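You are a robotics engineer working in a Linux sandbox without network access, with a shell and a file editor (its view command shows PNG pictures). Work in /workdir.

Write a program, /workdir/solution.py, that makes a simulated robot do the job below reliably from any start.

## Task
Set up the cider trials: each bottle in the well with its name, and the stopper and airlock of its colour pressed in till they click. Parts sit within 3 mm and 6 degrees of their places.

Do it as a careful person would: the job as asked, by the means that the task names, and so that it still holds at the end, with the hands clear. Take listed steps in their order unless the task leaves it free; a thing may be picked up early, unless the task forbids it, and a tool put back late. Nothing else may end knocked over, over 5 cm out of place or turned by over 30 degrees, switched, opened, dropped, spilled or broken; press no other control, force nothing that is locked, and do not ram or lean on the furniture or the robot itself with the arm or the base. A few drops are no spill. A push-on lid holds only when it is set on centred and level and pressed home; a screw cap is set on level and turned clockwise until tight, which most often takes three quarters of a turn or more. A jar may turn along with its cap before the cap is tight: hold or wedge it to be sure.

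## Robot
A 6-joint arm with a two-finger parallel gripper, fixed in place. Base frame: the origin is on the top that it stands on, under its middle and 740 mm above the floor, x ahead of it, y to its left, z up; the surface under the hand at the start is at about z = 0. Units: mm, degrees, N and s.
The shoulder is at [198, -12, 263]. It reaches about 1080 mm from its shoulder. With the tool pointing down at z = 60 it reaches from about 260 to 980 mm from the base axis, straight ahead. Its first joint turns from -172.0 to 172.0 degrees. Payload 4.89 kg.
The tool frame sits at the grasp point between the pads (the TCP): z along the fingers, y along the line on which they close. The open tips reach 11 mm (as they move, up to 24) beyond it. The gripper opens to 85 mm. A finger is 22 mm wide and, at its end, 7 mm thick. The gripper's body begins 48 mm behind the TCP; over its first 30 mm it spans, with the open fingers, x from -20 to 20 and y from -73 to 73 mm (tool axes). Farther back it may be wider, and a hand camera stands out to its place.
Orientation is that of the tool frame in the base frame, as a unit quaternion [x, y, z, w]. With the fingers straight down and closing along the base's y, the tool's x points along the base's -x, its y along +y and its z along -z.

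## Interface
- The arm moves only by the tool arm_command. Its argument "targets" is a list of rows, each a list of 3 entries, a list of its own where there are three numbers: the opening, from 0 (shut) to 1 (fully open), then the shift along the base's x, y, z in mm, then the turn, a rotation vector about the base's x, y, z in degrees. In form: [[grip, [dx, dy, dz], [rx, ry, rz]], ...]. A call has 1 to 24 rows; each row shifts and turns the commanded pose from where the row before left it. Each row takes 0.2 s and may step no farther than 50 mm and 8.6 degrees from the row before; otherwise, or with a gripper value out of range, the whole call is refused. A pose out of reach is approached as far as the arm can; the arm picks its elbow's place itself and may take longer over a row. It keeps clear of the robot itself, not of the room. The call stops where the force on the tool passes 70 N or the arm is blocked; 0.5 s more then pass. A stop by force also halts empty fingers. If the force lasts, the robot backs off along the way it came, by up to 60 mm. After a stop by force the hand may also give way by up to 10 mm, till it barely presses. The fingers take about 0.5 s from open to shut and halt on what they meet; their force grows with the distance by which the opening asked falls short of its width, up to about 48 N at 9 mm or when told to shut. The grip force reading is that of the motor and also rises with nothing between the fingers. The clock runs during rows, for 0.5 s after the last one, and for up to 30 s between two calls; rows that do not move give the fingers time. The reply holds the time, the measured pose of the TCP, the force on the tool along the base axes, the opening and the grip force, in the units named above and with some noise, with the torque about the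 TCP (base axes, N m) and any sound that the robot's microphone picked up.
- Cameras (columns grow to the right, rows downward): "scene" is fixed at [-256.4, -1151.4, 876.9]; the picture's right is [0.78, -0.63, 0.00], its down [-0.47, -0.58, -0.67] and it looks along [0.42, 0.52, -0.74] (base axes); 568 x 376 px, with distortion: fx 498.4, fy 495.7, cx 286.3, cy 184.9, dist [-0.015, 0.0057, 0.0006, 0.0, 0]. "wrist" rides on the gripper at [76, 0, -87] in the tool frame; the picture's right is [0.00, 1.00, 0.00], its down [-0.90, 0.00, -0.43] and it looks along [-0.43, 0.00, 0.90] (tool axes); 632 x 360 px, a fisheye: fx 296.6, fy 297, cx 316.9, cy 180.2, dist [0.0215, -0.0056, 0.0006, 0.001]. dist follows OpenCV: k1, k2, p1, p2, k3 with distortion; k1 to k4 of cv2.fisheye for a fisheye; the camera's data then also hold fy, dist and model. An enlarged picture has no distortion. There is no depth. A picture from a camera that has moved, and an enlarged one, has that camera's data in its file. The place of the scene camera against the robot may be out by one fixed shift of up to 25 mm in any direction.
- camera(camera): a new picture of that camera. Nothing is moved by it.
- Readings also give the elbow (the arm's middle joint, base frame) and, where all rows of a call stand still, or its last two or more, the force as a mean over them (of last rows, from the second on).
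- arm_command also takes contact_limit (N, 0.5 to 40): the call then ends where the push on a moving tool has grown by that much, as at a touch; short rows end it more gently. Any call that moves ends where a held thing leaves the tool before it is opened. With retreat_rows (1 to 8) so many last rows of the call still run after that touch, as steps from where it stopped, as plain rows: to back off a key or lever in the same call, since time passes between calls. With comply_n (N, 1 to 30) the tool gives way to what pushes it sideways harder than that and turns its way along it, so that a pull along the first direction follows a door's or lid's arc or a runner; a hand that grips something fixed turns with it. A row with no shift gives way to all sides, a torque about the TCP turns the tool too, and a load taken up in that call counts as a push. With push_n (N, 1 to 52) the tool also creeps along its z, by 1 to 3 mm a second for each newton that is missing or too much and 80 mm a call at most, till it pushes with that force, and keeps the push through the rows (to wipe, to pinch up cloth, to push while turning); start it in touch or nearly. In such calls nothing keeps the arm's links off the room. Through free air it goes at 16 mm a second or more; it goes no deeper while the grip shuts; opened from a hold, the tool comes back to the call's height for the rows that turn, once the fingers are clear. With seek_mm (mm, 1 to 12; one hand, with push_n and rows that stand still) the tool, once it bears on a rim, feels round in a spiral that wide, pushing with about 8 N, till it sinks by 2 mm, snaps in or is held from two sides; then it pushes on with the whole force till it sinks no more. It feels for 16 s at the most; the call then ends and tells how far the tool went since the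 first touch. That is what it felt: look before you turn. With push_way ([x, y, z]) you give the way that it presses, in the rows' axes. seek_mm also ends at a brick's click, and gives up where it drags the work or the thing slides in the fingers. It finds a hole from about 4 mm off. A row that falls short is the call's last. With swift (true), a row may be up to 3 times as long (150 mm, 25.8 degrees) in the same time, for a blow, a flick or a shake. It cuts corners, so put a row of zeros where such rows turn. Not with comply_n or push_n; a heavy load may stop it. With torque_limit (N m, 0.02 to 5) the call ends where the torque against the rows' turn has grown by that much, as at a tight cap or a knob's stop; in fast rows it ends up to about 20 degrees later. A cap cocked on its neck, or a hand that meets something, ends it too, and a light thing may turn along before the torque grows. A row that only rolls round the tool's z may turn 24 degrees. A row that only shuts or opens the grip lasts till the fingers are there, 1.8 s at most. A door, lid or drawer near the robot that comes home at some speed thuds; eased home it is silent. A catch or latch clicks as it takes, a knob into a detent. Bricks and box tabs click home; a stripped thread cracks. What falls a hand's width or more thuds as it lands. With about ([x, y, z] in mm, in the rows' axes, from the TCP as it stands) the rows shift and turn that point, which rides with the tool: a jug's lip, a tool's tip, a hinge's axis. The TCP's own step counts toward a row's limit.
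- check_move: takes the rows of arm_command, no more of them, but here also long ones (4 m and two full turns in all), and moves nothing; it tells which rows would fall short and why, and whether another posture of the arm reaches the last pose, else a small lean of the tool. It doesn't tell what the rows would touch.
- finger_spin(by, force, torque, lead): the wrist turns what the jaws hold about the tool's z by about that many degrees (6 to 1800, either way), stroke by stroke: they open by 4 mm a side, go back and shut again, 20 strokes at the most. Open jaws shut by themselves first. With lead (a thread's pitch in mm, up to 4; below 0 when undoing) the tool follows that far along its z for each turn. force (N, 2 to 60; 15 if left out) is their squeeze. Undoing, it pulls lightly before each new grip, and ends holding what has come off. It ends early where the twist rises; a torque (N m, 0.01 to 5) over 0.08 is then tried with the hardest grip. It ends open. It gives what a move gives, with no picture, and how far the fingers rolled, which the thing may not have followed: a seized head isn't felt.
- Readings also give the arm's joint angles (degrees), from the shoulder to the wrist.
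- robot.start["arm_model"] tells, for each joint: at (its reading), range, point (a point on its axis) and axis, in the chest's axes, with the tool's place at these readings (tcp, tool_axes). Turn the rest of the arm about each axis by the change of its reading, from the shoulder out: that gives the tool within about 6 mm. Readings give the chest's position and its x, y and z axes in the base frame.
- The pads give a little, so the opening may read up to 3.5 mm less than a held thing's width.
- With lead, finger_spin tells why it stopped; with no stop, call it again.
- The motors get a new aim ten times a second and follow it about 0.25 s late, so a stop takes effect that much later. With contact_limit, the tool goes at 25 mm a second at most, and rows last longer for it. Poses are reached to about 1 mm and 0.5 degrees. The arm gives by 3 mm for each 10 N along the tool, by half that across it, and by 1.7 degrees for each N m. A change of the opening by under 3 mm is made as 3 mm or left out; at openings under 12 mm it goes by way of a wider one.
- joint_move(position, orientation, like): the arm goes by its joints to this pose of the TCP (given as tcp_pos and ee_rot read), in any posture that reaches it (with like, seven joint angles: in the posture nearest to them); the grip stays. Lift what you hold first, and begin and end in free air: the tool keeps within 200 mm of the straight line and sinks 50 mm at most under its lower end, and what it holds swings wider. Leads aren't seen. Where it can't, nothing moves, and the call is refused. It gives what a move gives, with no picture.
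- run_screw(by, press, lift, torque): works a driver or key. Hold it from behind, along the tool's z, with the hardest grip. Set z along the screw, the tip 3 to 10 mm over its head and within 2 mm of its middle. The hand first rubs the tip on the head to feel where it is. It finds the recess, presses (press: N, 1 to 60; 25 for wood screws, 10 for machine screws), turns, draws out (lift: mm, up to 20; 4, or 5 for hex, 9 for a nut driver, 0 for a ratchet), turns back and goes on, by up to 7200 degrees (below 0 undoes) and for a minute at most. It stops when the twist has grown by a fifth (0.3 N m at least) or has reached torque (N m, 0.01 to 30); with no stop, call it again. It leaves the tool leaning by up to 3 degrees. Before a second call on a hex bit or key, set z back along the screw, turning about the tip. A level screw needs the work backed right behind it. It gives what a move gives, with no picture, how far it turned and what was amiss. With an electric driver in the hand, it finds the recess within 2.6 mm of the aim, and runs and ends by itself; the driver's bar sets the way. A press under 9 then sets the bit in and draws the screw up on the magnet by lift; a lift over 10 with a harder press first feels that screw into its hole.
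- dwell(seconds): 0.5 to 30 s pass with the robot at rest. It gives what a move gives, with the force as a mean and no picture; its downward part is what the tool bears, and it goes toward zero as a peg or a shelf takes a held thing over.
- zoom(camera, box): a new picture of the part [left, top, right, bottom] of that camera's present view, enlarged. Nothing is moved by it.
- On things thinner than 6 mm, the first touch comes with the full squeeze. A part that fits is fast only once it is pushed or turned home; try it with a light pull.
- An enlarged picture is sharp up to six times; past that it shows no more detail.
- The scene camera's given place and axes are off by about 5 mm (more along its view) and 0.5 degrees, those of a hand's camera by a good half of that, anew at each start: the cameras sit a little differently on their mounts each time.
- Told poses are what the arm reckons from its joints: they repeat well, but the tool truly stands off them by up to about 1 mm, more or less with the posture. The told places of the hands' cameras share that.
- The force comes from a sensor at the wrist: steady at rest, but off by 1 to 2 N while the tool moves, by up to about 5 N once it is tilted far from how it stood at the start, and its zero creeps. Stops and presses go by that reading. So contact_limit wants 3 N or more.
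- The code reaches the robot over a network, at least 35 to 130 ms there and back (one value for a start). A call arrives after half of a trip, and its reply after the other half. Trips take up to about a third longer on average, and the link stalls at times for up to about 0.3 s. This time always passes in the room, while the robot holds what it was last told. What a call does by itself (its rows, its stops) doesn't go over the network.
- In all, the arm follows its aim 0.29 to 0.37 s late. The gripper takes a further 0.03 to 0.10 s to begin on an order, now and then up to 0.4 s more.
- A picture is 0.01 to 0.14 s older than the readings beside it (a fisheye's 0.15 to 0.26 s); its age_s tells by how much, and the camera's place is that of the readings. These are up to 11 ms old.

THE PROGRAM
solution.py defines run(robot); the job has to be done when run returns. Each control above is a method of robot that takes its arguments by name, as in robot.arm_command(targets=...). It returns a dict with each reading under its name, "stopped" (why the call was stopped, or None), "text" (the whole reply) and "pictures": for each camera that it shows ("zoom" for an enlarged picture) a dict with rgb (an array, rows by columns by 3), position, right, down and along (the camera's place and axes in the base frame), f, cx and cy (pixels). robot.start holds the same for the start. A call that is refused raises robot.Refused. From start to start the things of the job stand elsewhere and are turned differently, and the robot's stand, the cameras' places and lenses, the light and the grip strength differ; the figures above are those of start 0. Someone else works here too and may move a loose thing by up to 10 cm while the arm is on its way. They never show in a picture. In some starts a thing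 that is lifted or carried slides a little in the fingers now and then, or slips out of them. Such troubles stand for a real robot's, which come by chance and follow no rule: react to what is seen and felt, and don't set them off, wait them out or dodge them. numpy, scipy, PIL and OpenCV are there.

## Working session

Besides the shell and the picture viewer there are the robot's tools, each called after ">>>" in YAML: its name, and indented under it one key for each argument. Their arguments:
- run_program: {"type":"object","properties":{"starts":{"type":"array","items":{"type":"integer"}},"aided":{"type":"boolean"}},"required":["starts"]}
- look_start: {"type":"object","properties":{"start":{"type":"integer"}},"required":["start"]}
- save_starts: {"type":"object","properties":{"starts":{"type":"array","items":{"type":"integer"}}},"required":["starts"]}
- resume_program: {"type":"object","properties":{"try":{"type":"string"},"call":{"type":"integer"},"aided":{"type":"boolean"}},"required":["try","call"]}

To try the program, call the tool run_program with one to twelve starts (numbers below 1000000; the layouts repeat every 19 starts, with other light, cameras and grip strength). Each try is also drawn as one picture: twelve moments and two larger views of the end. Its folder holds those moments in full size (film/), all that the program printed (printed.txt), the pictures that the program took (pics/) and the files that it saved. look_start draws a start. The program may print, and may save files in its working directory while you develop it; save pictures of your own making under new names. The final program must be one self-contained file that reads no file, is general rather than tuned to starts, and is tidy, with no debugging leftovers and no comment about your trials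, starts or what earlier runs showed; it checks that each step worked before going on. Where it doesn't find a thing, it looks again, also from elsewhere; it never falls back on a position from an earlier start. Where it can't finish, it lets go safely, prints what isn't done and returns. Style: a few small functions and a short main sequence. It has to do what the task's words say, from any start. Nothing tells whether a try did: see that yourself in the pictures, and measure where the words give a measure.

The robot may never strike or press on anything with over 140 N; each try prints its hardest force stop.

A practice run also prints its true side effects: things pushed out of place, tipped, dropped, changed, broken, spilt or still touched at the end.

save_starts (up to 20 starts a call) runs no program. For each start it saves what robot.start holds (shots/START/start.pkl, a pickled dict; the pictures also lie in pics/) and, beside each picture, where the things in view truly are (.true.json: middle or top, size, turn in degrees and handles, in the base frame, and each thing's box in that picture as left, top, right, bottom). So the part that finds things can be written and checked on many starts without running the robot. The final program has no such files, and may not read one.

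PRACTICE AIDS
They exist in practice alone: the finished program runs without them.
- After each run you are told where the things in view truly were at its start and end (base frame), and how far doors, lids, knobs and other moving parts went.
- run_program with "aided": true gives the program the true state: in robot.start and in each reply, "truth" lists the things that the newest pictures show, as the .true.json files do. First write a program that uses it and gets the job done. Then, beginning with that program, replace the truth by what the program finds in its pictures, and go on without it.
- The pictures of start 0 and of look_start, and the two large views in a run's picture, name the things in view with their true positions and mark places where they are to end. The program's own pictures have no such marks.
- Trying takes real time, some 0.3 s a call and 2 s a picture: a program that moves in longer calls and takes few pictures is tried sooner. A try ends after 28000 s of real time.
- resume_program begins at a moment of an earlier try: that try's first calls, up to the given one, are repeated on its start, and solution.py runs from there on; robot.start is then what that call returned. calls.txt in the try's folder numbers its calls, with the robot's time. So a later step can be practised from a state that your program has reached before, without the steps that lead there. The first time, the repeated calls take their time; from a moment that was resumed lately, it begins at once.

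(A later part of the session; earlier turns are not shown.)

```bash
cd /workdir; python3 dev/summ.py '022_start2' | cut -c1-170 | grep -v "find_part .* bottle 0.[45]"
```

```text
== 022_start2 snaps 4 Fsnap [-2, 0, -4, 28]
   [31 59s] best_transfer yellow airlock c29 w31+16 phi-80 tilt80 ASIDE 
   [45 90s] install green bottle done=False
   [58 117s] pick TROUBLE it didn't come up with the hand
   [73 145s] MISHAP dropped red bottle 9 23 [ 297.9 -250.   222.3]
   [73 145s] hover TROUBLE the arm was stopped on its way
   [85 165s] pick TROUBLE it didn't come up with the hand
   [95 180s] find_part green bottle 0.00 
   [109 227s] measure_seat [0. 0. 0.] sup0.24 
   [114 235s] measure_seat [0. 0. 0.] sup0.24 
   [139 289s]     cmd {SEEK} [227.4, -312.7, 70.4] F [-0.9, -0.7, -3.4] w 55.0 42.3  SANK went: [5.4, -5.3, -26.6]
   [139 289s] enter False left[ 5.6 -5.9  0.1] F[ 0.8 -1.4  4.5] 
   [145 303s]     cmd {SEEK} [225.9, -313.6, 70.0] F [-0.3, -0.4, -2.9] w 55.0 41.5  SANK went: [3.4, -0.3, -24.1]
   [158 320s] find_part green bottle 0.00 
   [168 345s] find_part green bottle 0.00 
   [168 345s] find_part green stopper 0.77 err[ 1.3 -3.7  6.1] tilt174/0 
   [178 370s] find_part green bottle 0.00 
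   [188 394s] find_part green bottle 0.00 
   [188 394s] find_part green stopper 0.79 err[1.4 1.  5.6] tilt130/0 
   [198 419s] find_part green bottle 0.00 
   [208 443s] find_part green bottle 0.00 
   [218 467s] find_part green bottle 0.00 
   [218 467s] find_part green stopper 0.80 err[5.1 1.  5.6] tilt133/0 
   [228 491s] find_part green bottle 0.00 
   [228 491s] find_part green airlock 0.70 err[ 2.6 -5.1  2.5] tilt92/89 
   [228 491s] find_part green stopper 0.73 err[ 2.1 -4.4  6.7] tilt166/0 
   [238 515s] find_part green bottle 0.00 
   [248 540s] find_part green bottle 0.12 err[  1314.8 -17804.4  60765.3] tilt90/88 
   [248 540s] find_part green stopper 0.82 err[2.8 0.5 5.6] tilt130/0 
   [258 564s] find_part green bottle 0.00 
   [258 564s] find_part green stopper 0.69 err[ 7.3 -0.1  8.6] tilt128/0 
   [268 589s] find_part green bottle 0.00 
   [278 614s] find_part green bottle 0.23 err[   989.1 -17596.4  60777.9] tilt78/88 
   [288 639s] find_part green bottle 0.00 
   [288 639s] find_part green stopper 0.76 err[ 1.  -3.9  6.2] tilt172/0 
   [298 663s] find_part green bottle 0.00 
   [308 687s] find_part green bottle 0.00 
   [308 687s] find_part green stopper 0.78 err[1.  0.9 5.6] tilt129/0 
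   [318 711s] find_part green bottle 0.00 
   [318 711s] find_part green stopper 0.70 err[1.4 0.7 5.5] tilt126/0 
   [328 735s] find_part green bottle 0.00 
   [338 758s] find_part green bottle 0.10 err[   710.6 -16794.4  60765.6] tilt93/88 
   [348 782s] find_part green bottle 0.00 
   [348 782s] find_part green stopper 0.81 err[ 0.7 -4.   4.7] tilt173/0 
   [358 806s] find_part green bottle 0.00 
   [363 823s] best_transfer yellow stopper c37 w28+16 phi-70 tilt11 ASIDE 
   [377 852s] install yellow stopper done=False
   [414 921s]     cmd {} [158.3, -410.7, 207.9] F [-0.5, 0.1, 0.0] w 36.5 0.0 thud  
   [415 924s] MISHAP dropped yellow stopper 24 34 [ 158.3 -410.7  207.9]
   [415 924s] hover TROUBLE the arm was stopped on its way
   [425 935s] find_part green bottle 0.00 
   [425 935s] find_part green stopper 0.70 err[ 1.1 -0.1  5.6] tilt128/0 
   [430 952s] best_transfer yellow stopper c39 w28+16 phi40 tilt24 ASIDE 
   [446 984s] install yellow stopper done=False
   [458 1006s] pick TROUBLE it didn't come up with the hand
   [469 1021s] find_part green bottle 0.00 
   [469 1021s] find_part green stopper 0.77 err[3.  1.3 5.6] tilt132/0 
   [474 1037s]   has_moved green stopper False 0.35  err[3.  1.3 5.6] tilt132/0
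   [508 1102s] MISHAP dropped yellow airlock 22 22 [ 203.2 -417.6  242. ]
   [508 1102s] hover TROUBLE the arm was stopped on its way
   [524 1131s]   held [-0.2 -1.3 -1.6  0.1 -1.   0.1] sup0.49 w32.0 g40.8  err[-0.1 -2.   0.3] tilt1/1
   [528 1152s]     cmd {SEEK} [211.5, -321.9, 217.8] F [-0.1, -0.9, 0.5] w 32.0 41.1  SANK went: [-3.7, 1.0, -9.7]
   [528 1152s] enter False left[-4.2  1.3 20.8] F[-0.2  0.1  7.5] 
   [534 1175s]     cmd {SEEK} [211.8, -321.7, 216.5] F [0.2, -0.5, 0.2] w 32.0 41.0  SANK went: [-3.2, 0.5, -10.2]
   [534 1175s] enter False left[-3.3  0.9 19.7] F[0.2 0.2 7.2] 
   [540 1200s]     cmd {SEEK} [209.7, -322.2, 226.1] F [1.0, -0.4, 5.0] w 32.0 40.6   went: [-4.8, -0.2, -0.3]
   [540 1200s] enter False left[-4.9 -0.3 29.7] F[-0.3  0.   6.9] 
   [559 1229s] find_part green bottle 0.00 
   [559 1229s] find_part yellow airlock 0.45 err[ 2.3 -0.8  0.6] tilt0/0 
   [564 1243s] find_part yellow airlock 0.41 err[-4.7  0.4 -0.2] tilt0/0 
   [574 1254s] find_part green bottle 0.00 
   [574 1254s] find_part yellow airlock 0.50 err[ 1.   1.8 -0.9] tilt0/0 
   [579 1268s] find_part yellow airlock 0.38 err[ 7.2 -2.5  0.7] tilt10/0 
   [589 1280s] find_part green bottle 0.00 
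   [589 1280s] find_part yellow airlock 0.47 err[ 3.8 -2.  -4.2] tilt0/0 
   [615 1331s] find_part yellow airlock 0.39 err[ 3.4 -1.5  0.7] tilt0/0 
   [625 1344s] find_part green bottle 0.00 
   [625 1344s] find_part yellow airlock 0.54 err[ 2.  -0.2 -0.3] tilt0/0 
   [625 1344s] find_part green stopper 0.75 err[0.2 0.3 4.6] tilt153/0 
   [630 1355s] find_part yellow airlock 0.53 err[-4.8 -3.  -0.4] tilt10/0 
   [640 1379s]   held [-2.1 -0.7  3.4 -0.6 -6.9  0.4] sup0.83 w32.3 g41.3  err[-0.8  0.4 -2.9] tilt7/7
   [643 1392s]     cmd {SEEK} [216.9, -405.5, 187.6] F [-0.2, 0.8, 3.5] w 32.0 39.6  SANK went: [-2.5, 0.5, -16.8]
```

View /workdir/runs/022_start2/film.png

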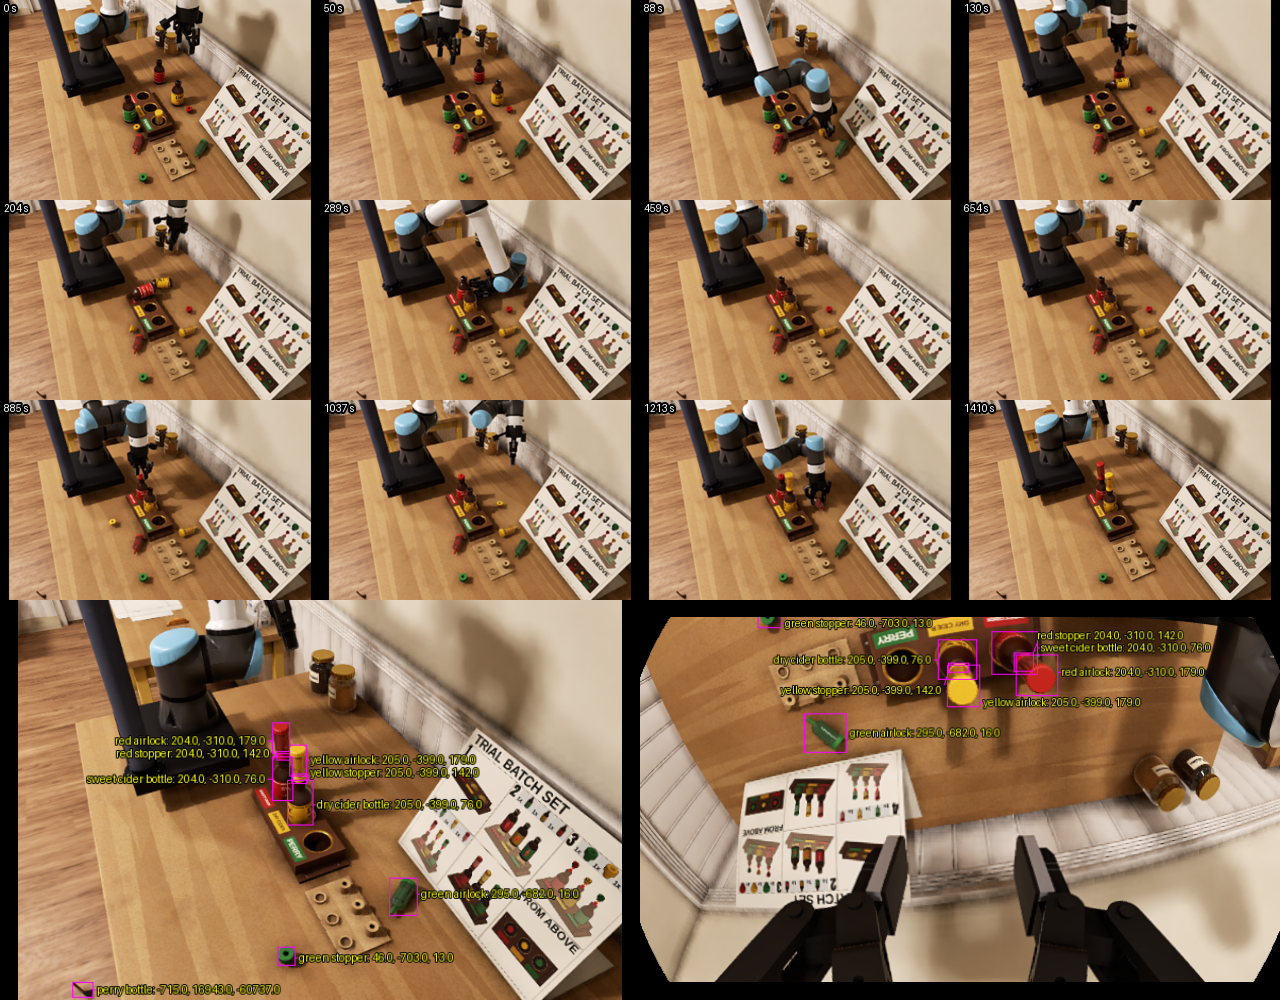

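```bash
cd /workdir && grep -v '^ (\|^$' runs/022_start2/trace.txt | sed -n '/^\[45 /,/^\[95 /p' | cut -c1-200; sed -n '52,60p;79,87p' runs/022_start2/calls.txt; echo; grep -v '^ (\|^$' runs/016_start2/trace.txt | sed -n '/^\[4[0-9] /,/^\[11[0-9] /p' | cut -c1-200 | grep -v "measure_seat\|held\|hover"
```

```text
[45 90s] put_down  
[45 90s] install green bottle done=False
[50 96s] find_part yellow bottle 0.72 err[ 1.5 -1.  -0.5] tilt0/0 
[50 96s] best_transfer yellow bottle c19 w28+16 phi0 tilt0 (3.2s)
[54 110s] sight_part yellow bottle moved[-1.   0.2  0. ] sup0.82 err[ 0.5 -0.9 -0.5] tilt0/0 
[56 114s]     cmd {'contact_limit': 8.0} [347.4, -393.9, 136.9] F [-0.2, 0.2, 0.5] w 44.5 0.2   
[58 117s]     cmd {} [347.4, -393.6, 195.6] F [-0.3, 0.0, 0.1] w 0.0 33.6  stopped in row 5: the held thing left the tool 
[58 117s] pick TROUBLE it didn't come up with the hand
[58 117s] install TROUBLE it didn't come up with the hand
[58 117s] let_go  
[63 123s] find_part red bottle 0.61 err[ 0.9  0.1 -0.5] tilt0/0 
[63 123s] best_transfer red bottle c19 w28+16 phi0 tilt0 
[66 130s] sight_part red bottle moved[-0.4  0.3 -0.4] sup0.74 err[ 0.5  0.4 -0.9] tilt0/0 
[68 135s]     cmd {'contact_limit': 8.0} [343.4, -198.1, 136.1] F [-0.5, 0.1, 0.2] w 44.5 0.1   
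[70 138s] pick w29.1 g41.2 F[-0.7 -0.3 -3.6] 
[73 145s] MISHAP dropped red bottle 9 23 [ 297.9 -250.   222.3]
[73 145s] hover TROUBLE the arm was stopped on its way
[73 145s] insert TROUBLE the arm was stopped on its way
[73 145s] install TROUBLE the arm was stopped on its way
[73 145s] let_go  
[78 150s] find_part green bottle 0.61 err[ 1.  -0.5 -0.5] tilt0/0 
[78 150s] best_transfer green bottle c23 w28+16 phi10 tilt10 (3.0s)
[81 158s] sight_part green bottle moved[1.  0.5 0.6] sup0.76 err[2.  0.  0.1] tilt0/0 
[83 162s]     cmd {'contact_limit': 8.0} [112.4, -399.0, 143.9] F [-0.3, -0.2, 0.5] w 44.8 0.1   
[85 165s]     cmd {} [112.4, -398.7, 202.0] F [-0.5, -0.2, -0.1] w 0.0 34.4  stopped in row 5: the held thing left the tool 
[85 165s] pick TROUBLE it didn't come up with the hand
[85 165s] install TROUBLE it didn't come up with the hand
[85 165s] let_go  
[86 171s]     cmd {} [196.8, -289.3, 479.9] F [0.2, -0.7, -0.2] w 0.0 33.5 crash  
[95 180s] find_part red bottle 0.53 err[ 2.  -0.7  0.2] tilt93/92 (3.3s)
52 108.4 s arm_command
53 109.7 s arm_command
54 109.8 s zoom
55 111.1 s arm_command
56 114.2 s arm_command
57 115.8 s arm_command
58 117.4 s arm_command
59 119.8 s arm_command
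60 119.9 s zoom
79 155.5 s arm_command
80 157.6 s arm_command
81 157.6 s zoom
82 158.9 s arm_command
83 162.1 s arm_command
84 163.6 s arm_command
85 165.0 s arm_command
86 170.8 s arm_command
87 170.9 s zoom

[42 95s]     cmd {'contact_limit': 5} [-14.1, -499.8, 35.5] F [0.9, -1.7, -1.1] w 32.0 40.6  stopped in row 2: TOUCH 
[44 98s] put_down  
[44 98s] install green bottle done=None
[49 104s] find_part yellow bottle 0.71 err[ 1.3 -0.9 -0.5] tilt0/0 
[49 104s] best_transfer yellow bottle c19 w28+16 phi0 tilt0 (3.6s)
[52 114s] sight_part yellow bottle moved[-0.4 -0.8 -0.6] sup0.81 err[ 0.9 -1.7 -1.1] tilt0/0 
[55 120s]     cmd {'contact_limit': 8.0} [348.0, -394.4, 136.5] F [-0.6, -0.4, 0.2] w 44.5 0.1   
[57 123s] pick w29.1 g41.8 F[-0.2 -0.4 -3.6] 
[62 133s]     cmd {'contact_limit': 8.0} [205.1, -400.2, 167.9] F [-0.7, -0.4, -3.4] w 29.1 41.4  stopped in row 2: TOUCH 
[63 152s]     cmd {'push_n': 14, 'seek_mm': 5, 'push_way': [0, 0, -1]} [204.8, -396.8, 144.5] F [1.3, -3.6, 4.5] w 29.1 42.1   the tool went since the first touch: [-0.5, 4.3, -0.5]
[63 152s] enter True left[ 0.2  3.6 -2. ] F[ 0.5 -0.1  4. ] 
[65 156s] insert True 
[66 156s] sight_part yellow bottle moved[ 1.5  0.1 -0.8] sup0.50 err[ 2.5 -1.8 -1.3] tilt0/0 
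[66 156s] install yellow bottle done=True
[71 162s] find_part red bottle 0.63 err[ 1.5 -0.5 -0.5] tilt0/0 
[71 162s] best_transfer red bottle c19 w28+16 phi0 tilt0 (3.5s)
[75 178s] sight_part red bottle moved[-0.7 -0.1  0.4] sup0.81 err[ 0.8 -0.7 -0.1] tilt0/0 
[78 184s]     cmd {'contact_limit': 8.0} [343.5, -202.3, 137.2] F [-0.1, 0.2, 0.6] w 45.4 0.1   
[80 187s] pick w29.1 g42.2 F[-0.4  0.  -3.6] 
[81 189s] insert TROUBLE the arm was stopped on its way
[81 189s] install TROUBLE the arm was stopped on its way
[81 189s] let_go  
[86 194s] find_part green bottle 0.63 err[ 0.9 -0.9 -0.5] tilt0/0 
[86 194s] best_transfer green bottle c22 w28+16 phi0 tilt0 (3.6s)
[89 205s] sight_part green bottle moved[-0. -0.  0.] sup0.81 err[ 0.9 -0.9 -0.5] tilt0/0 
[91 209s]     cmd {'contact_limit': 8.0} [107.9, -398.9, 137.5] F [-0.5, -0.2, 0.6] w 44.8 0.1   
[93 213s] pick w28.8 g41.8 F[-0.2 -0.5 -3.2] 
[98 222s]     cmd {'contact_limit': 8.0} [205.5, -493.0, 146.1] F [-0.2, -0.3, -1.3] w 28.8 42.0  stopped in row 3: TOUCH 
[98 222s] enter True left[-0.  -0.9  2. ] F[-0.2 -0.3 -1.3] 
[100 225s] insert True 
[101 225s] sight_part green bottle moved[-0.7  0.9  0.5] sup0.72 err[ 1.3  0.  -0. ] tilt0/0 
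[101 225s] install green bottle done=True
[111 239s] find_part red bottle 0.50 err[1.2 0.7 0.6] tilt89/90 (4.1s)
```

```bash
cd /workdir && cat > dev/e8.py <<'E'
import numpy as np
SQ=%s; STEP=%s
def run(robot):
    def cmd(rows):
        r=robot.arm_command(targets=rows); print(r['clock'],r['tcp_pos'],r['gripper_width'],r['grasp_force'],r['contact_force'],r['stopped'],r.get('heard')); return r
    def look():
        r=robot.camera(camera='scene'); print('   ',[(t['centre'],t['tilt']) for t in r['truth'] if 'dry cider bottle' in t['name']])
    g=max(28.4-SQ,0)/85
    cmd([[g,[0,0,0],[0,0,0]]]*3)
    r=cmd([[g,[0,0,STEP],[0,0,0]]]*int(round(58/STEP))+[[g,[0,0,0],[0,0,0]]])
    for i in range(3): look(); robot.dwell(seconds=.5)
E
python3 -c "open('/workdir/solution.py','w').write(open('/workdir/dev/e8.py').read()%(28,14.5))"
```

```text
(no output)
```

>>> resume_program:
  try: "022_start2"
  call: 56
  aided: true

```text
start 2: the program ran to its end; ended at 121 s after 8 calls; force stops 0; side effects: none; picture: runs/023_start2/film.png
truly, at the start (base frame, mm): sweet cider bottle middle [342.0, -202.0, 68.0], turned -107.0 degrees; dry cider bottle middle [347.0, -393.0, 68.0], turned 9.0 degrees; perry bottle middle [107.0, -399.0, 68.0], turned -124.0 degrees; red stopper middle [368.0, -471.0, 13.0], turned -19.0 degrees; red airlock middle [81.0, -557.0, 16.0], turned -126.0 degrees; yellow stopper middle [111.0, -473.0, 13.0], turned -33.0 degrees; yellow airlock middle [205.0, -494.0, 50.0], turned 160.0 degrees; green stopper middle [46.0, -703.0, 13.0], turned -42.0 degrees; green airlock middle [295.0, -682.0, 16.0], turned -147.0 degrees; leaflet middle [472.0, -752.0, 133.0], turned -91.0 degrees; airlock board middle [185.0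, -665.0, 13.0], turned -90.0 degrees
truly, at the end (base frame, mm): sweet cider bottle middle [342.0, -202.0, 68.0], turned -107.0 degrees; dry cider bottle middle [414.0, -450.0, 28.0], turned 49.0 degrees; perry bottle middle [107.0, -399.0, 68.0], turned -124.0 degrees; red stopper middle [368.0, -471.0, 13.0], turned -19.0 degrees; red airlock middle [81.0, -557.0, 16.0], turned -126.0 degrees; yellow stopper middle [111.0, -473.0, 13.0], turned -33.0 degrees; yellow airlock middle [307.0, -579.0, 16.0], turned -90.0 degrees; green stopper middle [46.0, -703.0, 13.0], turned -42.0 degrees; green airlock middle [295.0, -682.0, 16.0], turned -147.0 degrees; airlock board middle [185.0, -665.0, 13.0], turned -90.0 degrees; leaflet middle [472.0, -752.0, 133.0], turned -91.0 degrees
115.8 [347.3, -393.6, 136.9] 28.8 42.0 [-0.5, 0.6, 0.9] None None
117.3 [347.6, -393.7, 195.5] 0.0 34.1 [-0.2, 0.1, 0.0] stopped in row 5: the held thing left the tool; the commanded pose is now the measured one None
    [([416.0, -451.0, 32.0], 88)]
    [([414.0, -450.0, 28.0], 90)]
    [([414.0, -450.0, 28.0], 90)]
```

```bash
cd /workdir && python3 -c "open('/workdir/solution.py','w').write(open('/workdir/dev/e8.py').read()%(5,14.5))"
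```

```text
(no output)
```

>>> resume_program:
  try: "022_start2"
  call: 56
  aided: true

```text
start 2: the program ran to its end; ended at 121 s after 8 calls; force stops 0; side effects: none; picture: runs/024_start2/film.png
truly, at the start (base frame, mm): sweet cider bottle middle [342.0, -202.0, 68.0], turned -107.0 degrees; dry cider bottle middle [347.0, -393.0, 68.0], turned 9.0 degrees; perry bottle middle [107.0, -399.0, 68.0], turned -124.0 degrees; red stopper middle [368.0, -471.0, 13.0], turned -19.0 degrees; red airlock middle [81.0, -557.0, 16.0], turned -126.0 degrees; yellow stopper middle [111.0, -473.0, 13.0], turned -33.0 degrees; yellow airlock middle [205.0, -494.0, 50.0], turned 160.0 degrees; green stopper middle [46.0, -703.0, 13.0], turned -42.0 degrees; green airlock middle [295.0, -682.0, 16.0], turned -147.0 degrees; leaflet middle [472.0, -752.0, 133.0], turned -91.0 degrees; airlock board middle [185.0, -665.0, 13.0], turned -90.0 degrees
truly, at the end (base frame, mm): sweet cider bottle middle [342.0, -202.0, 68.0], turned -107.0 degrees; dry cider bottle middle [348.0, -393.0, 68.0], turned 6.0 degrees; perry bottle middle [107.0, -399.0, 68.0], turned -124.0 degrees; red stopper middle [368.0, -471.0, 13.0], turned -19.0 degrees; red airlock middle [81.0, -557.0, 16.0], turned -126.0 degrees; yellow stopper middle [111.0, -473.0, 13.0], turned -33.0 degrees; yellow airlock middle [307.0, -579.0, 16.0], turned -90.0 degrees; green stopper middle [46.0, -703.0, 13.0], turned -42.0 degrees; green airlock middle [295.0, -682.0, 16.0], turned -147.0 degrees; airlock board middle [185.0, -665.0, 13.0], turned -90.0 degrees; leaflet middle [472.0, -752.0, 133.0], turned -91.0 degrees
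116.5 [347.3, -393.5, 136.9] 28.8 40.8 [-0.6, 0.4, 0.7] None None
118.0 [347.6, -394.0, 194.5] 23.7 0.1 [-0.2, -0.7, 0.3] stopped in row 5: the held thing left the tool; the commanded pose is now the measured one None
    [([348.0, -393.0, 68.0], 0)]
    [([348.0, -393.0, 68.0], 0)]
    [([348.0, -393.0, 68.0], 0)]
```

```bash
cd /workdir && sed -i "s/if 'dry cider bottle' in t\['name'\]/if 'bottle' in t['name']/" dev/e8.py && python3 -c "open('/workdir/solution.py','w').write(open('/workdir/dev/e8.py').read()%(3.5,14.5))"
```

```text
(no output)
```

>>> resume_program:
  try: "022_start2"
  call: 83
  aided: true

```text
start 2: the program ran to its end; ended at 169 s after 8 calls; force stops 0; side effects: trial bottle2 is still touched; picture: runs/025_start2/film.png
truly, at the start (base frame, mm): sweet cider bottle middle [342.0, -202.0, 68.0], turned -107.0 degrees; dry cider bottle middle [347.0, -393.0, 68.0], turned 9.0 degrees; perry bottle middle [107.0, -399.0, 68.0], turned -124.0 degrees; red stopper middle [368.0, -471.0, 13.0], turned -19.0 degrees; red airlock middle [81.0, -557.0, 16.0], turned -126.0 degrees; yellow stopper middle [111.0, -473.0, 13.0], turned -33.0 degrees; yellow airlock middle [205.0, -494.0, 50.0], turned 160.0 degrees; green stopper middle [46.0, -703.0, 13.0], turned -42.0 degrees; green airlock middle [295.0, -682.0, 16.0], turned -147.0 degrees; leaflet middle [472.0, -752.0, 133.0], turned -91.0 degrees; airlock board middle [185.0, -665.0, 13.0], turned -90.0 degrees
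truly, at the end (base frame, mm): sweet cider bottle middle [391.0, -267.0, 28.0], turned -98.0 degrees; dry cider bottle middle [368.0, -89.0, 28.0], turned -12.0 degrees; perry bottle middle [107.0, -399.0, 125.0], turned -124.0 degrees; red stopper middle [368.0, -471.0, 13.0], turned -19.0 degrees; red airlock middle [81.0, -557.0, 16.0], turned -126.0 degrees; yellow stopper middle [111.0, -473.0, 13.0], turned -33.0 degrees; yellow airlock middle [307.0, -579.0, 16.0], turned -90.0 degrees; green stopper middle [46.0, -703.0, 13.0], turned -42.0 degrees; green airlock middle [295.0, -682.0, 16.0], turned -147.0 degrees; airlock board middle [185.0, -665.0, 13.0], turned -90.0 degrees
164.3 [112.6, -399.0, 143.9] 29.1 24.9 [-0.3, 0.3, 0.8] None None
166.0 [113.0, -399.2, 201.7] 29.1 25.0 [-0.5, -0.2, -3.3] None None
    [([391.0, -267.0, 28.0], 90), ([368.0, -89.0, 28.0], 90), ([107.0, -399.0, 125.0], 0)]
    [([391.0, -267.0, 28.0], 90), ([368.0, -89.0, 28.0], 90), ([107.0, -399.0, 125.0], 0)]
    [([391.0, -267.0, 28.0], 90), ([368.0, -89.0, 28.0], 90), ([107.0, -399.0, 125.0], 0)]
```

```bash
cd /workdir && python3 -c "open('/workdir/solution.py','w').write(open('/workdir/dev/e8.py').read()%(5,14.5))"
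```

```text
(no output)
```

>>> resume_program:
  try: "022_start2"
  call: 83
  aided: true

```text
start 2: the program ran to its end; ended at 169 s after 8 calls; force stops 0; side effects: trial bottle2 is still touched; picture: runs/026_start2/film.png
truly, at the start (base frame, mm): sweet cider bottle middle [342.0, -202.0, 68.0], turned -107.0 degrees; dry cider bottle middle [347.0, -393.0, 68.0], turned 9.0 degrees; perry bottle middle [107.0, -399.0, 68.0], turned -124.0 degrees; red stopper middle [368.0, -471.0, 13.0], turned -19.0 degrees; red airlock middle [81.0, -557.0, 16.0], turned -126.0 degrees; yellow stopper middle [111.0, -473.0, 13.0], turned -33.0 degrees; yellow airlock middle [205.0, -494.0, 50.0], turned 160.0 degrees; green stopper middle [46.0, -703.0, 13.0], turned -42.0 degrees; green airlock middle [295.0, -682.0, 16.0], turned -147.0 degrees; leaflet middle [472.0, -752.0, 133.0], turned -91.0 degrees; airlock board middle [185.0, -665.0, 13.0], turned -90.0 degrees
truly, at the end (base frame, mm): sweet cider bottle middle [391.0, -267.0, 28.0], turned -98.0 degrees; dry cider bottle middle [368.0, -89.0, 28.0], turned -12.0 degrees; perry bottle middle [107.0, -399.0, 124.0], turned -126.0 degrees; red stopper middle [368.0, -471.0, 13.0], turned -19.0 degrees; red airlock middle [81.0, -557.0, 16.0], turned -126.0 degrees; yellow stopper middle [111.0, -473.0, 13.0], turned -33.0 degrees; yellow airlock middle [307.0, -579.0, 16.0], turned -90.0 degrees; green stopper middle [46.0, -703.0, 13.0], turned -42.0 degrees; green airlock middle [295.0, -682.0, 16.0], turned -147.0 degrees; airlock board middle [185.0, -665.0, 13.0], turned -90.0 degrees
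164.0 [112.6, -399.0, 143.9] 29.1 41.1 [-0.4, 0.5, 0.7] None None
165.7 [113.0, -399.2, 201.7] 29.1 41.2 [-0.7, -0.1, -3.4] None None
    [([391.0, -267.0, 28.0], 90), ([368.0, -89.0, 28.0], 90), ([107.0, -399.0, 124.0], 0)]
    [([391.0, -267.0, 28.0], 90), ([368.0, -89.0, 28.0], 90), ([107.0, -399.0, 124.0], 0)]
    [([391.0, -267.0, 28.0], 90), ([368.0, -89.0, 28.0], 90), ([107.0, -399.0, 124.0], 0)]
```

```bash
cd /workdir && cat src/b_vision.py src/c_fit.py
```

```text
# ---------------------------------------------------------------- pictures

def ramp(value, low, high):
    return np.clip((value - low) / (high - low), 0, 1)


def blur(image, sigma):
    return cv2.GaussianBlur(image, (0, 0), sigma)


def wood_tone(rgb):
    """Logarithm of the table's colour, from a picture that the table fills for the most part."""
    logs = np.log(rgb.reshape(-1, 3) + 6.0)
    green, blue = logs[:, 1] - logs[:, 0], logs[:, 2] - logs[:, 0]
    return np.median(logs[(blue < -0.5) & (green > 0.55 * blue) & (logs[:, 0] > 4.2)], 0)


def colour_maps(rgb, wood):
    """Maps of what each pixel looks like, judged against the wood so that the light doesn't matter."""
    logs = np.log(blur(rgb.astype(np.float32), 0.7) + 6)
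    green, blue = logs[..., 1] - logs[..., 0], logs[..., 2] - logs[..., 0]
    wood_green, wood_blue = (wood[1:] - wood[0]).astype(np.float32)
    hue = green - blue * wood_green / wood_blue
    light = logs[..., 1] - np.float32(wood[1])
    greenish = ramp(green, -0.13, -0.01)
    maps = {"red": ramp(-hue, 0.17, 0.32) * ramp(light - 1.8 * hue, -1.2, -0.8),
            "yellow": ramp(hue + 0.06 * np.minimum(light + 0.4, 0), 0.03, 0.11) * ramp(-blue, 0.45, 0.8) * (1 - greenish),
            "green": ramp(hue, 0.1, 0.22) * greenish * ramp(logs[..., 1], 2.5, 3.0),
            "white": ramp(blue / wood_blue, 0.62, 0.45) * ramp(light, -0.3, 0.0),
            "dark": ramp(light, -0.35, -0.9), "shine": light, "shade": -light}
    core = ramp(abs(hue) / (cv2.dilate(abs(hue), np.ones((5, 5))) + 0.01), 0.25, 0.55)
    maps.update({colour: maps[colour] * core for colour in COLOURS})
    woody = ramp(abs(hue), 0.14, 0.08) * ramp(blue / wood_blue, 0.5, 0.65)
    maps["coloured"] = np.maximum.reduce([maps[colour] for colour in COLOURS])
    maps["knobbly"] = ramp(blur(np.maximum(light - blur(light, 2.5), 0) * cv2.erode(woody, None), 3), 0.01, 0.06)
    return maps


class View:
    """An undistorted picture and the place that it was taken from."""

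    def __init__(self, picture, wood=None, mount=np.eye(4)):
        self.rgb, self.focal = picture["rgb"], picture["f"]
        self.middle = np.array([picture["cx"], picture["cy"]])
        self.told = frame(np.asarray(picture["position"]), picture["along"], picture["right"])
        self.mount, self.smooth = mount, blur(self.rgb.astype(np.float32), 0.8)
        self.maps = colour_maps(self.rgb, wood_tone(self.rgb) if wood is None else wood)
        self.clear = self.blanked(np.ones(self.rgb.shape[:2], np.uint8), picture.get("fingers", ()))
        self.clear[[0, -1]] = self.clear[:, [0, -1]] = 0

    @property
    def eye(self):
        return (self.told @ self.mount)[:3, 3]

    def project(self, points):
        pose = self.told @ self.mount
        local = (points - pose[:3, 3]) @ pose[:3, :3]
        return self.middle + self.focal * local[..., :2] / np.maximum(local[..., 2:], 1)

    def scale(self, points):
        """Pixels to the millimetre at these points."""
        return self.focal / np.maximum((points - self.eye) @ self.told[:3, 2], 20)

    def cells(self, points):
        column, row = np.moveaxis(self.project(points) + 0.5, -1, 0)
        return np.clip(row, 0, self.rgb.shape[0] - 1).astype(int), np.clip(column, 0, self.rgb.shape[1] - 1).astype(int)

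    def shows(self, points):
        return self.clear[self.cells(points)] > 0

    def blanked(self, image, bodies):
        image = image.copy()
        for points in bodies:
            if np.all((points - self.eye) @ self.told[:3, 2] > 30):
                cv2.fillConvexPoly(image, cv2.convexHull(np.int32(self.project(points).round())), 0)
        return image

    def without(self, name, bodies):
        """The same view with these convex bodies blanked out in one map."""
        view = copy.copy(self)
        view.maps = {**self.maps, name: self.blanked(self.maps[name], bodies)}
        return view

    def sample(self, name, points):
        """The map's values at these points, and whether the picture shows them."""
        cells = self.cells(points)
        return self.maps[name][cells] * self.clear[cells], self.clear[cells]


def mean_over(views, name, points):
    values, seen = np.sum([view.sample(name, points) for view in views], 0)
    return values / np.maximum(seen, 1)


# ---------------------------------------------------------------- searching pictures for a shape

SEARCH_ORDER = (BOTTLE, AIRLOCK, STOPPER)


def best_guesses(score, guesses, spread, count):
    """Climbs from the best distinct guesses (rows of place and direction); gives them best first."""
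    marks = np.concatenate([score(batch) for batch in np.array_split(guesses, len(guesses) // 4000 + 1)])
    starts = []
    while len(starts) < count and marks.max() > -np.inf:
        starts.append(guesses[np.argmax(marks)])
        alike = (np.linalg.norm(guesses[:, :3] - starts[-1][:3], axis=1) < 3 * spread[0])
        marks[alike & (guesses[:, 3:] @ starts[-1][3:] > 0.6)] = -np.inf
    best, random = np.array(starts), np.random.default_rng(0)
    for step in 0.78 ** np.arange(10):
        trials = best[:, None] + step * np.array(spread) * random.normal(size=(len(best), 60, 6))
        trials[:, 0], trials[..., 3:] = best, unit(trials[..., 3:])
        marks = score(trials.reshape(-1, 6)).reshape(len(best), -1)
        best = trials[np.arange(len(best)), marks.argmax(1)]
    order = np.argsort(-marks.max(1))
    return best[order], marks.max(1)[order]


def plate_corners(x, margin=0.0):
    return grid((-1, 1), (-1, 1), [0]) * (*np.add(PLATE_HALF, margin), 0) + (x, PLATE_OFFSET, PLATE_TOP)


def plate_points(x):
    return grid(x + np.array([-32, -16, 0, 16, 32]), PLATE_OFFSET + np.array([-9, 9]), [RACK_TOP])


def leaflet_points(across, up):
    return grid(across, up) @ np.array([[1, 0, 0], [0, LEAFLET_LEAN / LEAFLET_HEIGHT, 1]])


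# Looks of the fixtures in their own frames: (map, weight, points).
LOOKS = {
    "rack": [("coloured", 1.0, np.vstack([plate_points(x) for x in WELLS])),
             ("coloured", -0.7, grid((-133, -45, 45, 133), (-53, -25, 25), [RACK_TOP])),
             ("dark", 0.5, np.vstack([circle(16, (x, 0, RACK_TOP), 5) for x in WELLS])),
             ("white", -1.0, grid((-110, -40, 40, 110), (-100, 75), [0]))],
    "leaflet": [("white", 0.6, leaflet_points(np.linspace(-203, 203, 12), (6, 60, 130, 200, 255))),
                ("white", 0.4, leaflet_points(np.linspace(-204, 204, 14), [5])),
                ("white", -0.6, grid(np.linspace(-200, 200, 12), (-6, -25), [0])),
                ("white", -0.4, leaflet_points((-230, -216, 216, 230), (5, 25, 50)))],
    "board": [("knobbly", 0.7, np.array([boss[:3] for boss in BOSSES])),
              ("knobbly", -0.3, grid((-115, -60, 0, 60, 115), (-75, 75), [0])),
              ("shine", 0.8, np.vstack([circle((r + hole) / 2, (x, y, z), 5) for x, y, z, r, hole in BOSSES])),
              ("dark", 0.5, np.array([boss[:3] for boss in BOSSES[::2]])),
              ("dark", -0.6, grid((-80, -27, 27, 80), (-45, 0, 45), [BOARD_TOP]))],
}


def find_fixture(name, views, around, span, step):
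    """The pose of the rack, the leaflet or the board near a point, and how well it matches."""
    def score(guesses, looks=LOOKS[name]):
        poses = frame(guesses[:, :3], UP, guesses[:, 3:])
        return sum(weight * mean_over(views, look, apply(poses, points)).mean(1) for look, weight, points in looks)

    reach = np.arange(-span, span + 1, step)
    spots = grid(around[0] + reach, around[1] + reach, [0], np.arange(0, 360, 10))
    guesses = np.hstack([spots[:, :3], heading(spots[:, 3])])
    look, _, points = LOOKS[name][0]
    rough = score(guesses, [(look, 1, points[::len(points) // 6])])
    best, marks = best_guesses(score, guesses[np.argsort(-rough)[:6000]], (step / 2, step / 2, 0, 0.07, 0.07, 0), 16)
    return frame(best[0, :3], UP, best[0, 3:]), marks[0]


def well_colours(views, rack):
    """Which well has which name, told by the colour of its plate."""
    match = {(colour, x): mean_over(views, colour, apply(rack, plate_points(x))).mean()
             for colour in COLOURS for x in WELLS}
    order = max(itertools.permutations(WELLS), key=lambda xs: sum(match[pair] for pair in zip(COLOURS, xs)))
    return dict(zip(COLOURS, order))


@lru_cache
def stencils(kind):
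    """For each 10 degrees of viewing angle: points and weights, + on the part's colour and - beside it."""
    size, count, random = 100, 70, np.random.default_rng(0)
    points, weights = np.zeros((19, 2 * count, 3)), np.zeros((19, 2 * count))
    discs = [(h, np.interp(h, *np.transpose(rings)), 1 + coloured) for coloured, *rings in kind.pieces
             for h in np.arange(rings[0][0], rings[-1][0], 0.5)]
    discs += [(kind.half_length, kind.hole[1], 1)] if kind.hole else []
    for index, view_angle in enumerate(np.radians(np.arange(0, 181, 10))):
        cos, sin = np.cos(view_angle), np.sin(view_angle)
        paint, depth = np.zeros((2, 2 * size, 2 * size), np.float32)
        for h, r, value in sorted(discs, key=lambda disc: disc[0] * cos):
            for image, grow, fill in ((paint, 0, value), (depth, 7, h * cos)):
                axes = (round(r * abs(cos) + grow), round(r + grow))
                cv2.ellipse(image, (round(size + h * sin), size), axes, 0, 0, 360, float(fill), -1)
        inside = cv2.erode((paint == 2).astype(np.uint8), None) > 0
        gap = cv2.distanceTransform((paint != 2).astype(np.uint8), cv2.DIST_L2, 3)
        if inside.sum() > 150:
            rows, columns = np.hstack([np.array(np.nonzero(area))[:, random.choice(area.sum(), count, False)]
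                                       for area in (inside, (gap > 1) & (gap < 6.5))])
            points[index] = np.column_stack([columns - size, rows - size, depth[rows, columns]])
            weights[index] = np.repeat([1, -1], count) / count
    return points, weights


def lowest_point(kind, centres, axes):
    heights, radii = kind.rings.T
    upright = axes[:, 2:]
    return centres[:, 2] + (heights * upright - radii * np.sqrt(np.maximum(1 - upright ** 2, 0))).min(1)


def likeness(kind, colour, views, guesses):
    """How well a part at each guess would explain the colour in the pictures, 1 at the most."""
    points, weights = stencils(kind)
    centres, axes = guesses[:, :3], guesses[:, 3:]
    total, count = 0, 0.25
    for view in views:
        toward = unit(view.eye - centres)
        index = np.round(angle(toward, axes) / 10).astype(int)
        values, seen = view.sample(colour, apply(frame(centres, toward, axes + 1e-4), points[index]))
        counts = (seen.mean(1) > 0.85) & (weights[index, 0] > 0)
        total, count = total + counts * np.sum(values * weights[index], 1), count + counts
    return total / count


def resting_guesses(kind, spots):
    """Each spot with the part upright, upside down, leaning and lying in all directions."""
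    tilts = (0, 90) if kind is BOTTLE else (0, 50, 90, 130, 180)
    axes = np.array([np.sin(np.radians(tilt)) * heading(yaw) + np.cos(np.radians(tilt)) * UP
                     for tilt in tilts for yaw in (np.arange(0.0, 360, 30) if tilt % 180 else np.zeros(1))])
    guesses = np.hstack([np.repeat(spots, len(axes), 0), np.tile(axes, (len(spots), 1))])
    floor = lowest_point(kind, guesses[:, :3], guesses[:, 3:])
    return guesses[(floor > -8) & (floor < RACK_TOP + 8)]


def likely_spots(kind, colour, views, around, span):
    """Points near a place that every picture shows in the part's colour, or as a bottle's glass."""
    reach = np.arange(-span, span + 1, 7)
    spots = grid(around[0] + reach, around[1] + reach, (15, 25, 36, 48))
    if kind is not BOTTLE:
        return spots[mean_over(views, colour, spots) > 0.5]
    upright = grid(around[0] + reach, around[1] + reach, [kind.half_length])
    labels = spots[(spots[:, 2] == 25) & (mean_over(views, colour, spots) > 0.5)][::3]
    lying = (labels[:, None] + circle(25, 3 * UP, 6)).reshape(-1, 3)
    return np.vstack([upright[mean_over(views, "dark", upright + 45 * UP) > 0.6], lying])


def same_colour(kind, colour, world):
    """Known bodies that could be mistaken for the part: its name plate and the larger parts of its colour."""
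    bodies = [apply(world.fixtures["rack"], plate_corners(world.wells[colour], 1.5))]
    for other in SEARCH_ORDER[:SEARCH_ORDER.index(kind)]:
        if (other, colour) in world.parts:
            pose = world.parts[other, colour].pose
            bodies += [apply(pose, piece_points(piece)) for piece in other.pieces if piece[0]]
    return bodies


def guess_part(kind, colour, views, world, around, span):
    """Likely places of a part near a point, best first, each with its mark."""
    def score(guesses):
        centres, axes = guesses[:, :3], guesses[:, 3:]
        floor = lowest_point(kind, centres, axes)
        intrusion = np.maximum(kind.rings[:, 1].max() - 4 - world.distance(centres), 0)
        mark = likeness(kind, colour, views, guesses) - 0.03 * intrusion - np.maximum(0.002 * floor, -0.02 * floor)
        if kind is BOTTLE:
            glass = mean_over(views, "dark", centres[:, None] + np.array([[28], [45], [60]]) * axes[:, None])
            mark += 0.5 * (glass.mean(1) - 1) - 0.6 * abs(axes[:, 2]) * np.hypot(axes[:, 0], axes[:, 1])
        return mark

    spots = likely_spots(kind, colour, views, around, span)
    guesses = resting_guesses(kind, spots[world.distance(spots) > 8])
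    if not len(guesses):
        return []
    best, marks = best_guesses(score, guesses, (5, 5, 3, 0.2, 0.2, 0.2), 10)
    return [(Part(kind, colour, frame(guess[:3], guess[3:])), mark) for guess, mark in zip(best, marks)]


def guess_seated(home, views):
    """Likely places of a part that stands in its seat, be it home, proud or crooked, each with its mark."""
    score, half = partial(likeness, *home.key, views), home.kind.half_length
    axes = unit(grid((0, -0.4, 0.4), (0, -0.4, 0.4), [1]))
    guesses = np.vstack([np.hstack([home.centre + (rise - half) * UP + half * axes, axes])
                         for rise in (0, home.kind.entry / 2, home.kind.entry)])
    best, _ = best_guesses(score, guesses, (2, 2, 2, 0.1, 0.1, 0.1), 2)
    best = np.vstack([guesses[0], best])
    return [(home.at(frame(guess[:3], guess[3:])), mark) for guess, mark in zip(best, score(best))]


# ---------------------------------------------------------------- fitting an outline to a picture's edges

def motion(step):
    """The pose that shifts by the first three numbers and turns by the last three."""
    return shifted(turned(step[..., 3:]), step[..., :3])


def rim(view, points):
    """The boundary of a convex body as the view sees it: points on it and their outward directions."""
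    pixels = view.project(points)
    order = cv2.convexHull(pixels.astype(np.float32), returnPoints=False)[:, 0]
    order = np.append(order, order[0])
    sides = np.diff(pixels[order], axis=0)
    run = np.r_[0, np.cumsum(np.linalg.norm(sides, axis=1))]
    along = np.arange(0.5, run[-1], max(1.5 * view.scale(points[0]), 2))
    spots = np.column_stack([np.interp(along, run, column) for column in points[order].T])
    return spots, unit(sides[np.searchsorted(run, along) - 1] @ ((0, -1), (1, 0)))


def label_edge(bottle, view, height, outward):
    """The stretch of the label's upper or lower edge that faces the view."""
    middle = bottle.centre + height * bottle.axis
    points, normals = rim(view, apply(bottle.pose, circle(BOTTLE.rings[:, 1].max(), height * UP, 64)))
    front = angle(points - middle, view.eye - points) < 82
    away = view.project(points + outward * bottle.axis) - view.project(points)
    return bottle.colour, points[front], (normals * np.sign(np.sum(normals * away, 1, keepdims=True)))[front]


def part_outline(part, pose, view):
    """The part's silhouette and its opening as stretches of (look inside, points, outward directions)."""
    part = part.at(pose)
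    rims = [rim(view, apply(part.pose, piece_points(piece))) for piece in part.kind.pieces]
    stretches = []
    for piece, (points, normals) in zip(part.kind.pieces, rims):
        beside = view.project(points) + 0.6 * view.scale(part.centre) * normals
        free = np.all([np.sum((beside[:, None] - view.project(others)) * outward, -1).max(1) > 0
                       for others, outward in rims], 0)
        stretches.append((part.colour if piece[0] else "shade", points[free], normals[free]))
    if part.kind is BOTTLE:
        (low, _), (high, _) = BOTTLE.pieces[1][1:]
        stretches[:1] = label_edge(part, view, low, -1), label_edge(part, view, high, 1)
    if part.kind.hole and angle(part.axis, view.eye - part.centre) < 48:
        height, radius = part.kind.hole
        stretches.append(("shade", *rim(view, apply(part.pose, circle(radius, height * UP, 48)))))
    return stretches


def pinched_outline(part, tool, squash, pose, view):
    """The outline of a part that the jaws have made narrower by this ratio."""
    axes, bulge = frame(pose[:3, 3], tool[:3, 2], tool[:3, 0]), squash ** -0.2
    return part_outline(part, axes @ np.diag([bulge, squash, bulge, 1]) @ np.linalg.inv(axes) @ pose, view)


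def fixture_outline(name, wells, pose, view):
    """The flat markings and faces by which a fixture is measured."""
    if name == "rack":
        faces = [(colour, plate_corners(x)) for colour, x in wells.items()]
        faces += [("shine", circle(RIM_RADIUS, (x, 0, PLATE_TOP), 64)) for x in WELLS]
    elif name == "board":
        faces = [("shine", grid((-1, 1), (-1, 1), [1]) * (*BOARD_HALF, BOARD_TOP))]
        for x, y, top, radius, hole in BOSSES:
            faces += [("shine", circle(radius, (x, y, top), 32)), ("shade", circle(hole, (x, y, top), 32))]
    else:
        faces = [("white", leaflet_points((-LEAFLET_HALF_WIDTH, LEAFLET_HALF_WIDTH), (1, 120)))]
    faces = [(look, apply(pose, points)) for look, points in faces]
    return [(look, *rim(view, points)) for look, points in faces if view.scale(points).max() < view.focal / 60]


def crossings(view, look, points, normals, reach):
    """Edges with this look on their inner side: which point each is near, its offset in mm, its strength."""
    scale = view.scale(points)
    stride = max(scale.mean() / 3, 1)
    count = int(reach * scale.mean() / stride) + 4
    steps = np.arange(-count, count + 1) * stride
    spots = (view.project(points)[:, None] + steps[:, None] * normals[:, None]).astype(np.float32)
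    rgb, inside = (cv2.remap(image, spots, None, cv2.INTER_LINEAR, borderMode=cv2.BORDER_REPLICATE)
                   for image in (view.smooth, view.maps[look]))
    slope = np.linalg.norm(rgb[:, 2:] - rgb[:, :-2], axis=-1)
    before, here, after = slope[:, 1:-3], slope[:, 2:-2], slope[:, 3:-1]
    strength = (ramp(here / (np.linalg.norm(rgb[:, 3:-3], axis=-1) + 40), 0.02, 0.16) * (here > before) * (here >= after)
                * ramp(inside[:, :-6] + inside[:, 1:-5] - inside[:, 5:-1] - inside[:, 6:], 0.2, 0.9))
    offset = steps[3:-3] + stride * (before - after) / np.minimum(2 * (before + after) - 4 * here, -1e-6)
    index, step = np.nonzero(strength)
    return index, offset[index, step] / scale[index], strength[index, step]


def sensitivity(view, points, normals, pivot):
    """How far each point moves along its normal for a motion of the thing and for one of the camera."""
    camera = view.told @ view.mount
    local = apply(np.linalg.inv(camera), points)
    push = np.column_stack([normals, -np.sum(normals * local[:, :2], 1) / local[:, 2]])
    pull, lever = push @ camera[:3, :3].T @ pivot[:3, :3], apply(np.linalg.inv(pivot), points)
    return np.hstack([pull, np.radians(np.cross(lever, pull)), -push, -np.radians(np.cross(local, push))])


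def gather_edges(views, outline, pose, pivot, world, reach):
    slopes, edges, count = [np.zeros((0, 12))], [np.zeros((3, 0))], 0
    for view in views:
        for look, points, normals in outline(pose, view):
            seen = view.shows(points) & ~world.hides(points, view.eye)
            if seen.any():
                index, offset, strength = crossings(view, look, points[seen], normals[seen], reach)
                slopes.append(sensitivity(view, points[seen], normals[seen], pivot))
                edges.append([index + count, offset, strength])
                count += seen.sum()
    index, offset, strength = np.hstack(edges)
    return np.vstack(slopes), index.astype(int), offset, strength


def fit_outline(views, outline, pose, world, spread, reach, pivot=None, mount_spread=(1e-3,) * 6):
    """Moves the pose, and the camera on its mount, till the outline lies on edges.

    The spreads say how far each may plausibly move (mm and degrees, in the pivot's axes).
    Gives the new pose and the share of the visible outline that lies on an edge.
    """
    pivot = pose if pivot is None else pivot
    first, mount, state = np.linalg.inv(pivot) @ pose, views[0].mount, np.zeros(12)
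    stiffness = 1 / np.r_[spread, mount_spread] ** 2
    for width in np.geomspace(reach / 2, 0.5, 7):
        slopes, index, offset, strength = gather_edges(views, outline, pose, pivot @ motion(state[:6]), world, 3 * width)
        step = np.zeros(12)
        for _ in range(4):
            pull = strength * np.exp(-0.5 * ((offset - (slopes @ step)[index]) / width) ** 2)
            total, moment = (np.bincount(index, values, len(slopes)) for values in (pull, pull * offset))
            trust = 1 / (total + 0.2) / (1 + width ** 2)
            step = np.linalg.solve(slopes.T * total * trust @ slopes + np.diag(stiffness),
                                   slopes.T @ (moment * trust) - stiffness * state)
        state += step
        pose = pivot @ motion(state[:6]) @ first
        for view in views:
            view.mount = mount @ motion(state[6:])
    return pose, np.sum(total > 0.15) / (len(slopes) + 10)


def fit_part(part, views, world, spread=(10, 10, 10, 20, 20, 20), reach=6, pivot=None):
    others = world.changed(drop=[part])
    pose, support = fit_outline(views, partial(part_outline, part), part.pose, others, spread, reach, pivot)
    return part.at(pose), support


def fit_fixture(name, pose, views, world, reach=10, spread=(20, 20, 0.7, 0.2, 0.2, 5), **options):
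    others = replace(world, fixtures={key: value for key, value in world.fixtures.items() if key != name})
    return fit_outline(views, partial(fixture_outline, name, world.wells), pose, others, spread, reach, **options)


def at_rest(part):
    """The part set exactly upright, and on the table, where it is so within what a fit can tell."""
    pose = frame(part.centre, UP, part.pose[:3, 0]) if angle(part.axis, UP) < 9 else part.pose
    floor = lowest_point(part.kind, pose[None, :3, 3], pose[None, :3, 2])[0]
    return part.at(shifted(pose, -floor * UP) if floor < 3 else pose)


def colouring(part, views):
    return likeness(part.kind, part.colour, views, np.r_[part.centre, part.axis][None])[0]


def find_part(kind, colour, views, world, around, span):
    """The place near a point that best explains both colour and edges: (part, mark), 1 at the most."""
    world = world.changed(drop=[Part(kind, colour, None)])
    blanked = [view.without(colour, same_colour(kind, colour, world)) for view in views]
    guesses = guess_part(kind, colour, blanked, world, around, span)
    least = max([0.2] + [mark - 0.2 for _, mark in guesses])
    if np.abs(world.home(kind, colour).centre - around)[:2].max() < span:
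        guesses += guess_seated(world.home(kind, colour), blanked)
    best = None, 0
    for guess, mark in guesses:
        if mark > least:
            part, support = fit_part(guess, views, world)
            hovering = np.clip(world.distance(part.surface()).min() - 3, 0, 10)
            mark = (support + colouring(part, blanked)) / 2 - 0.012 * hovering
            best = max(best, (at_rest(part), mark), key=lambda pair: pair[1])
    return best
```

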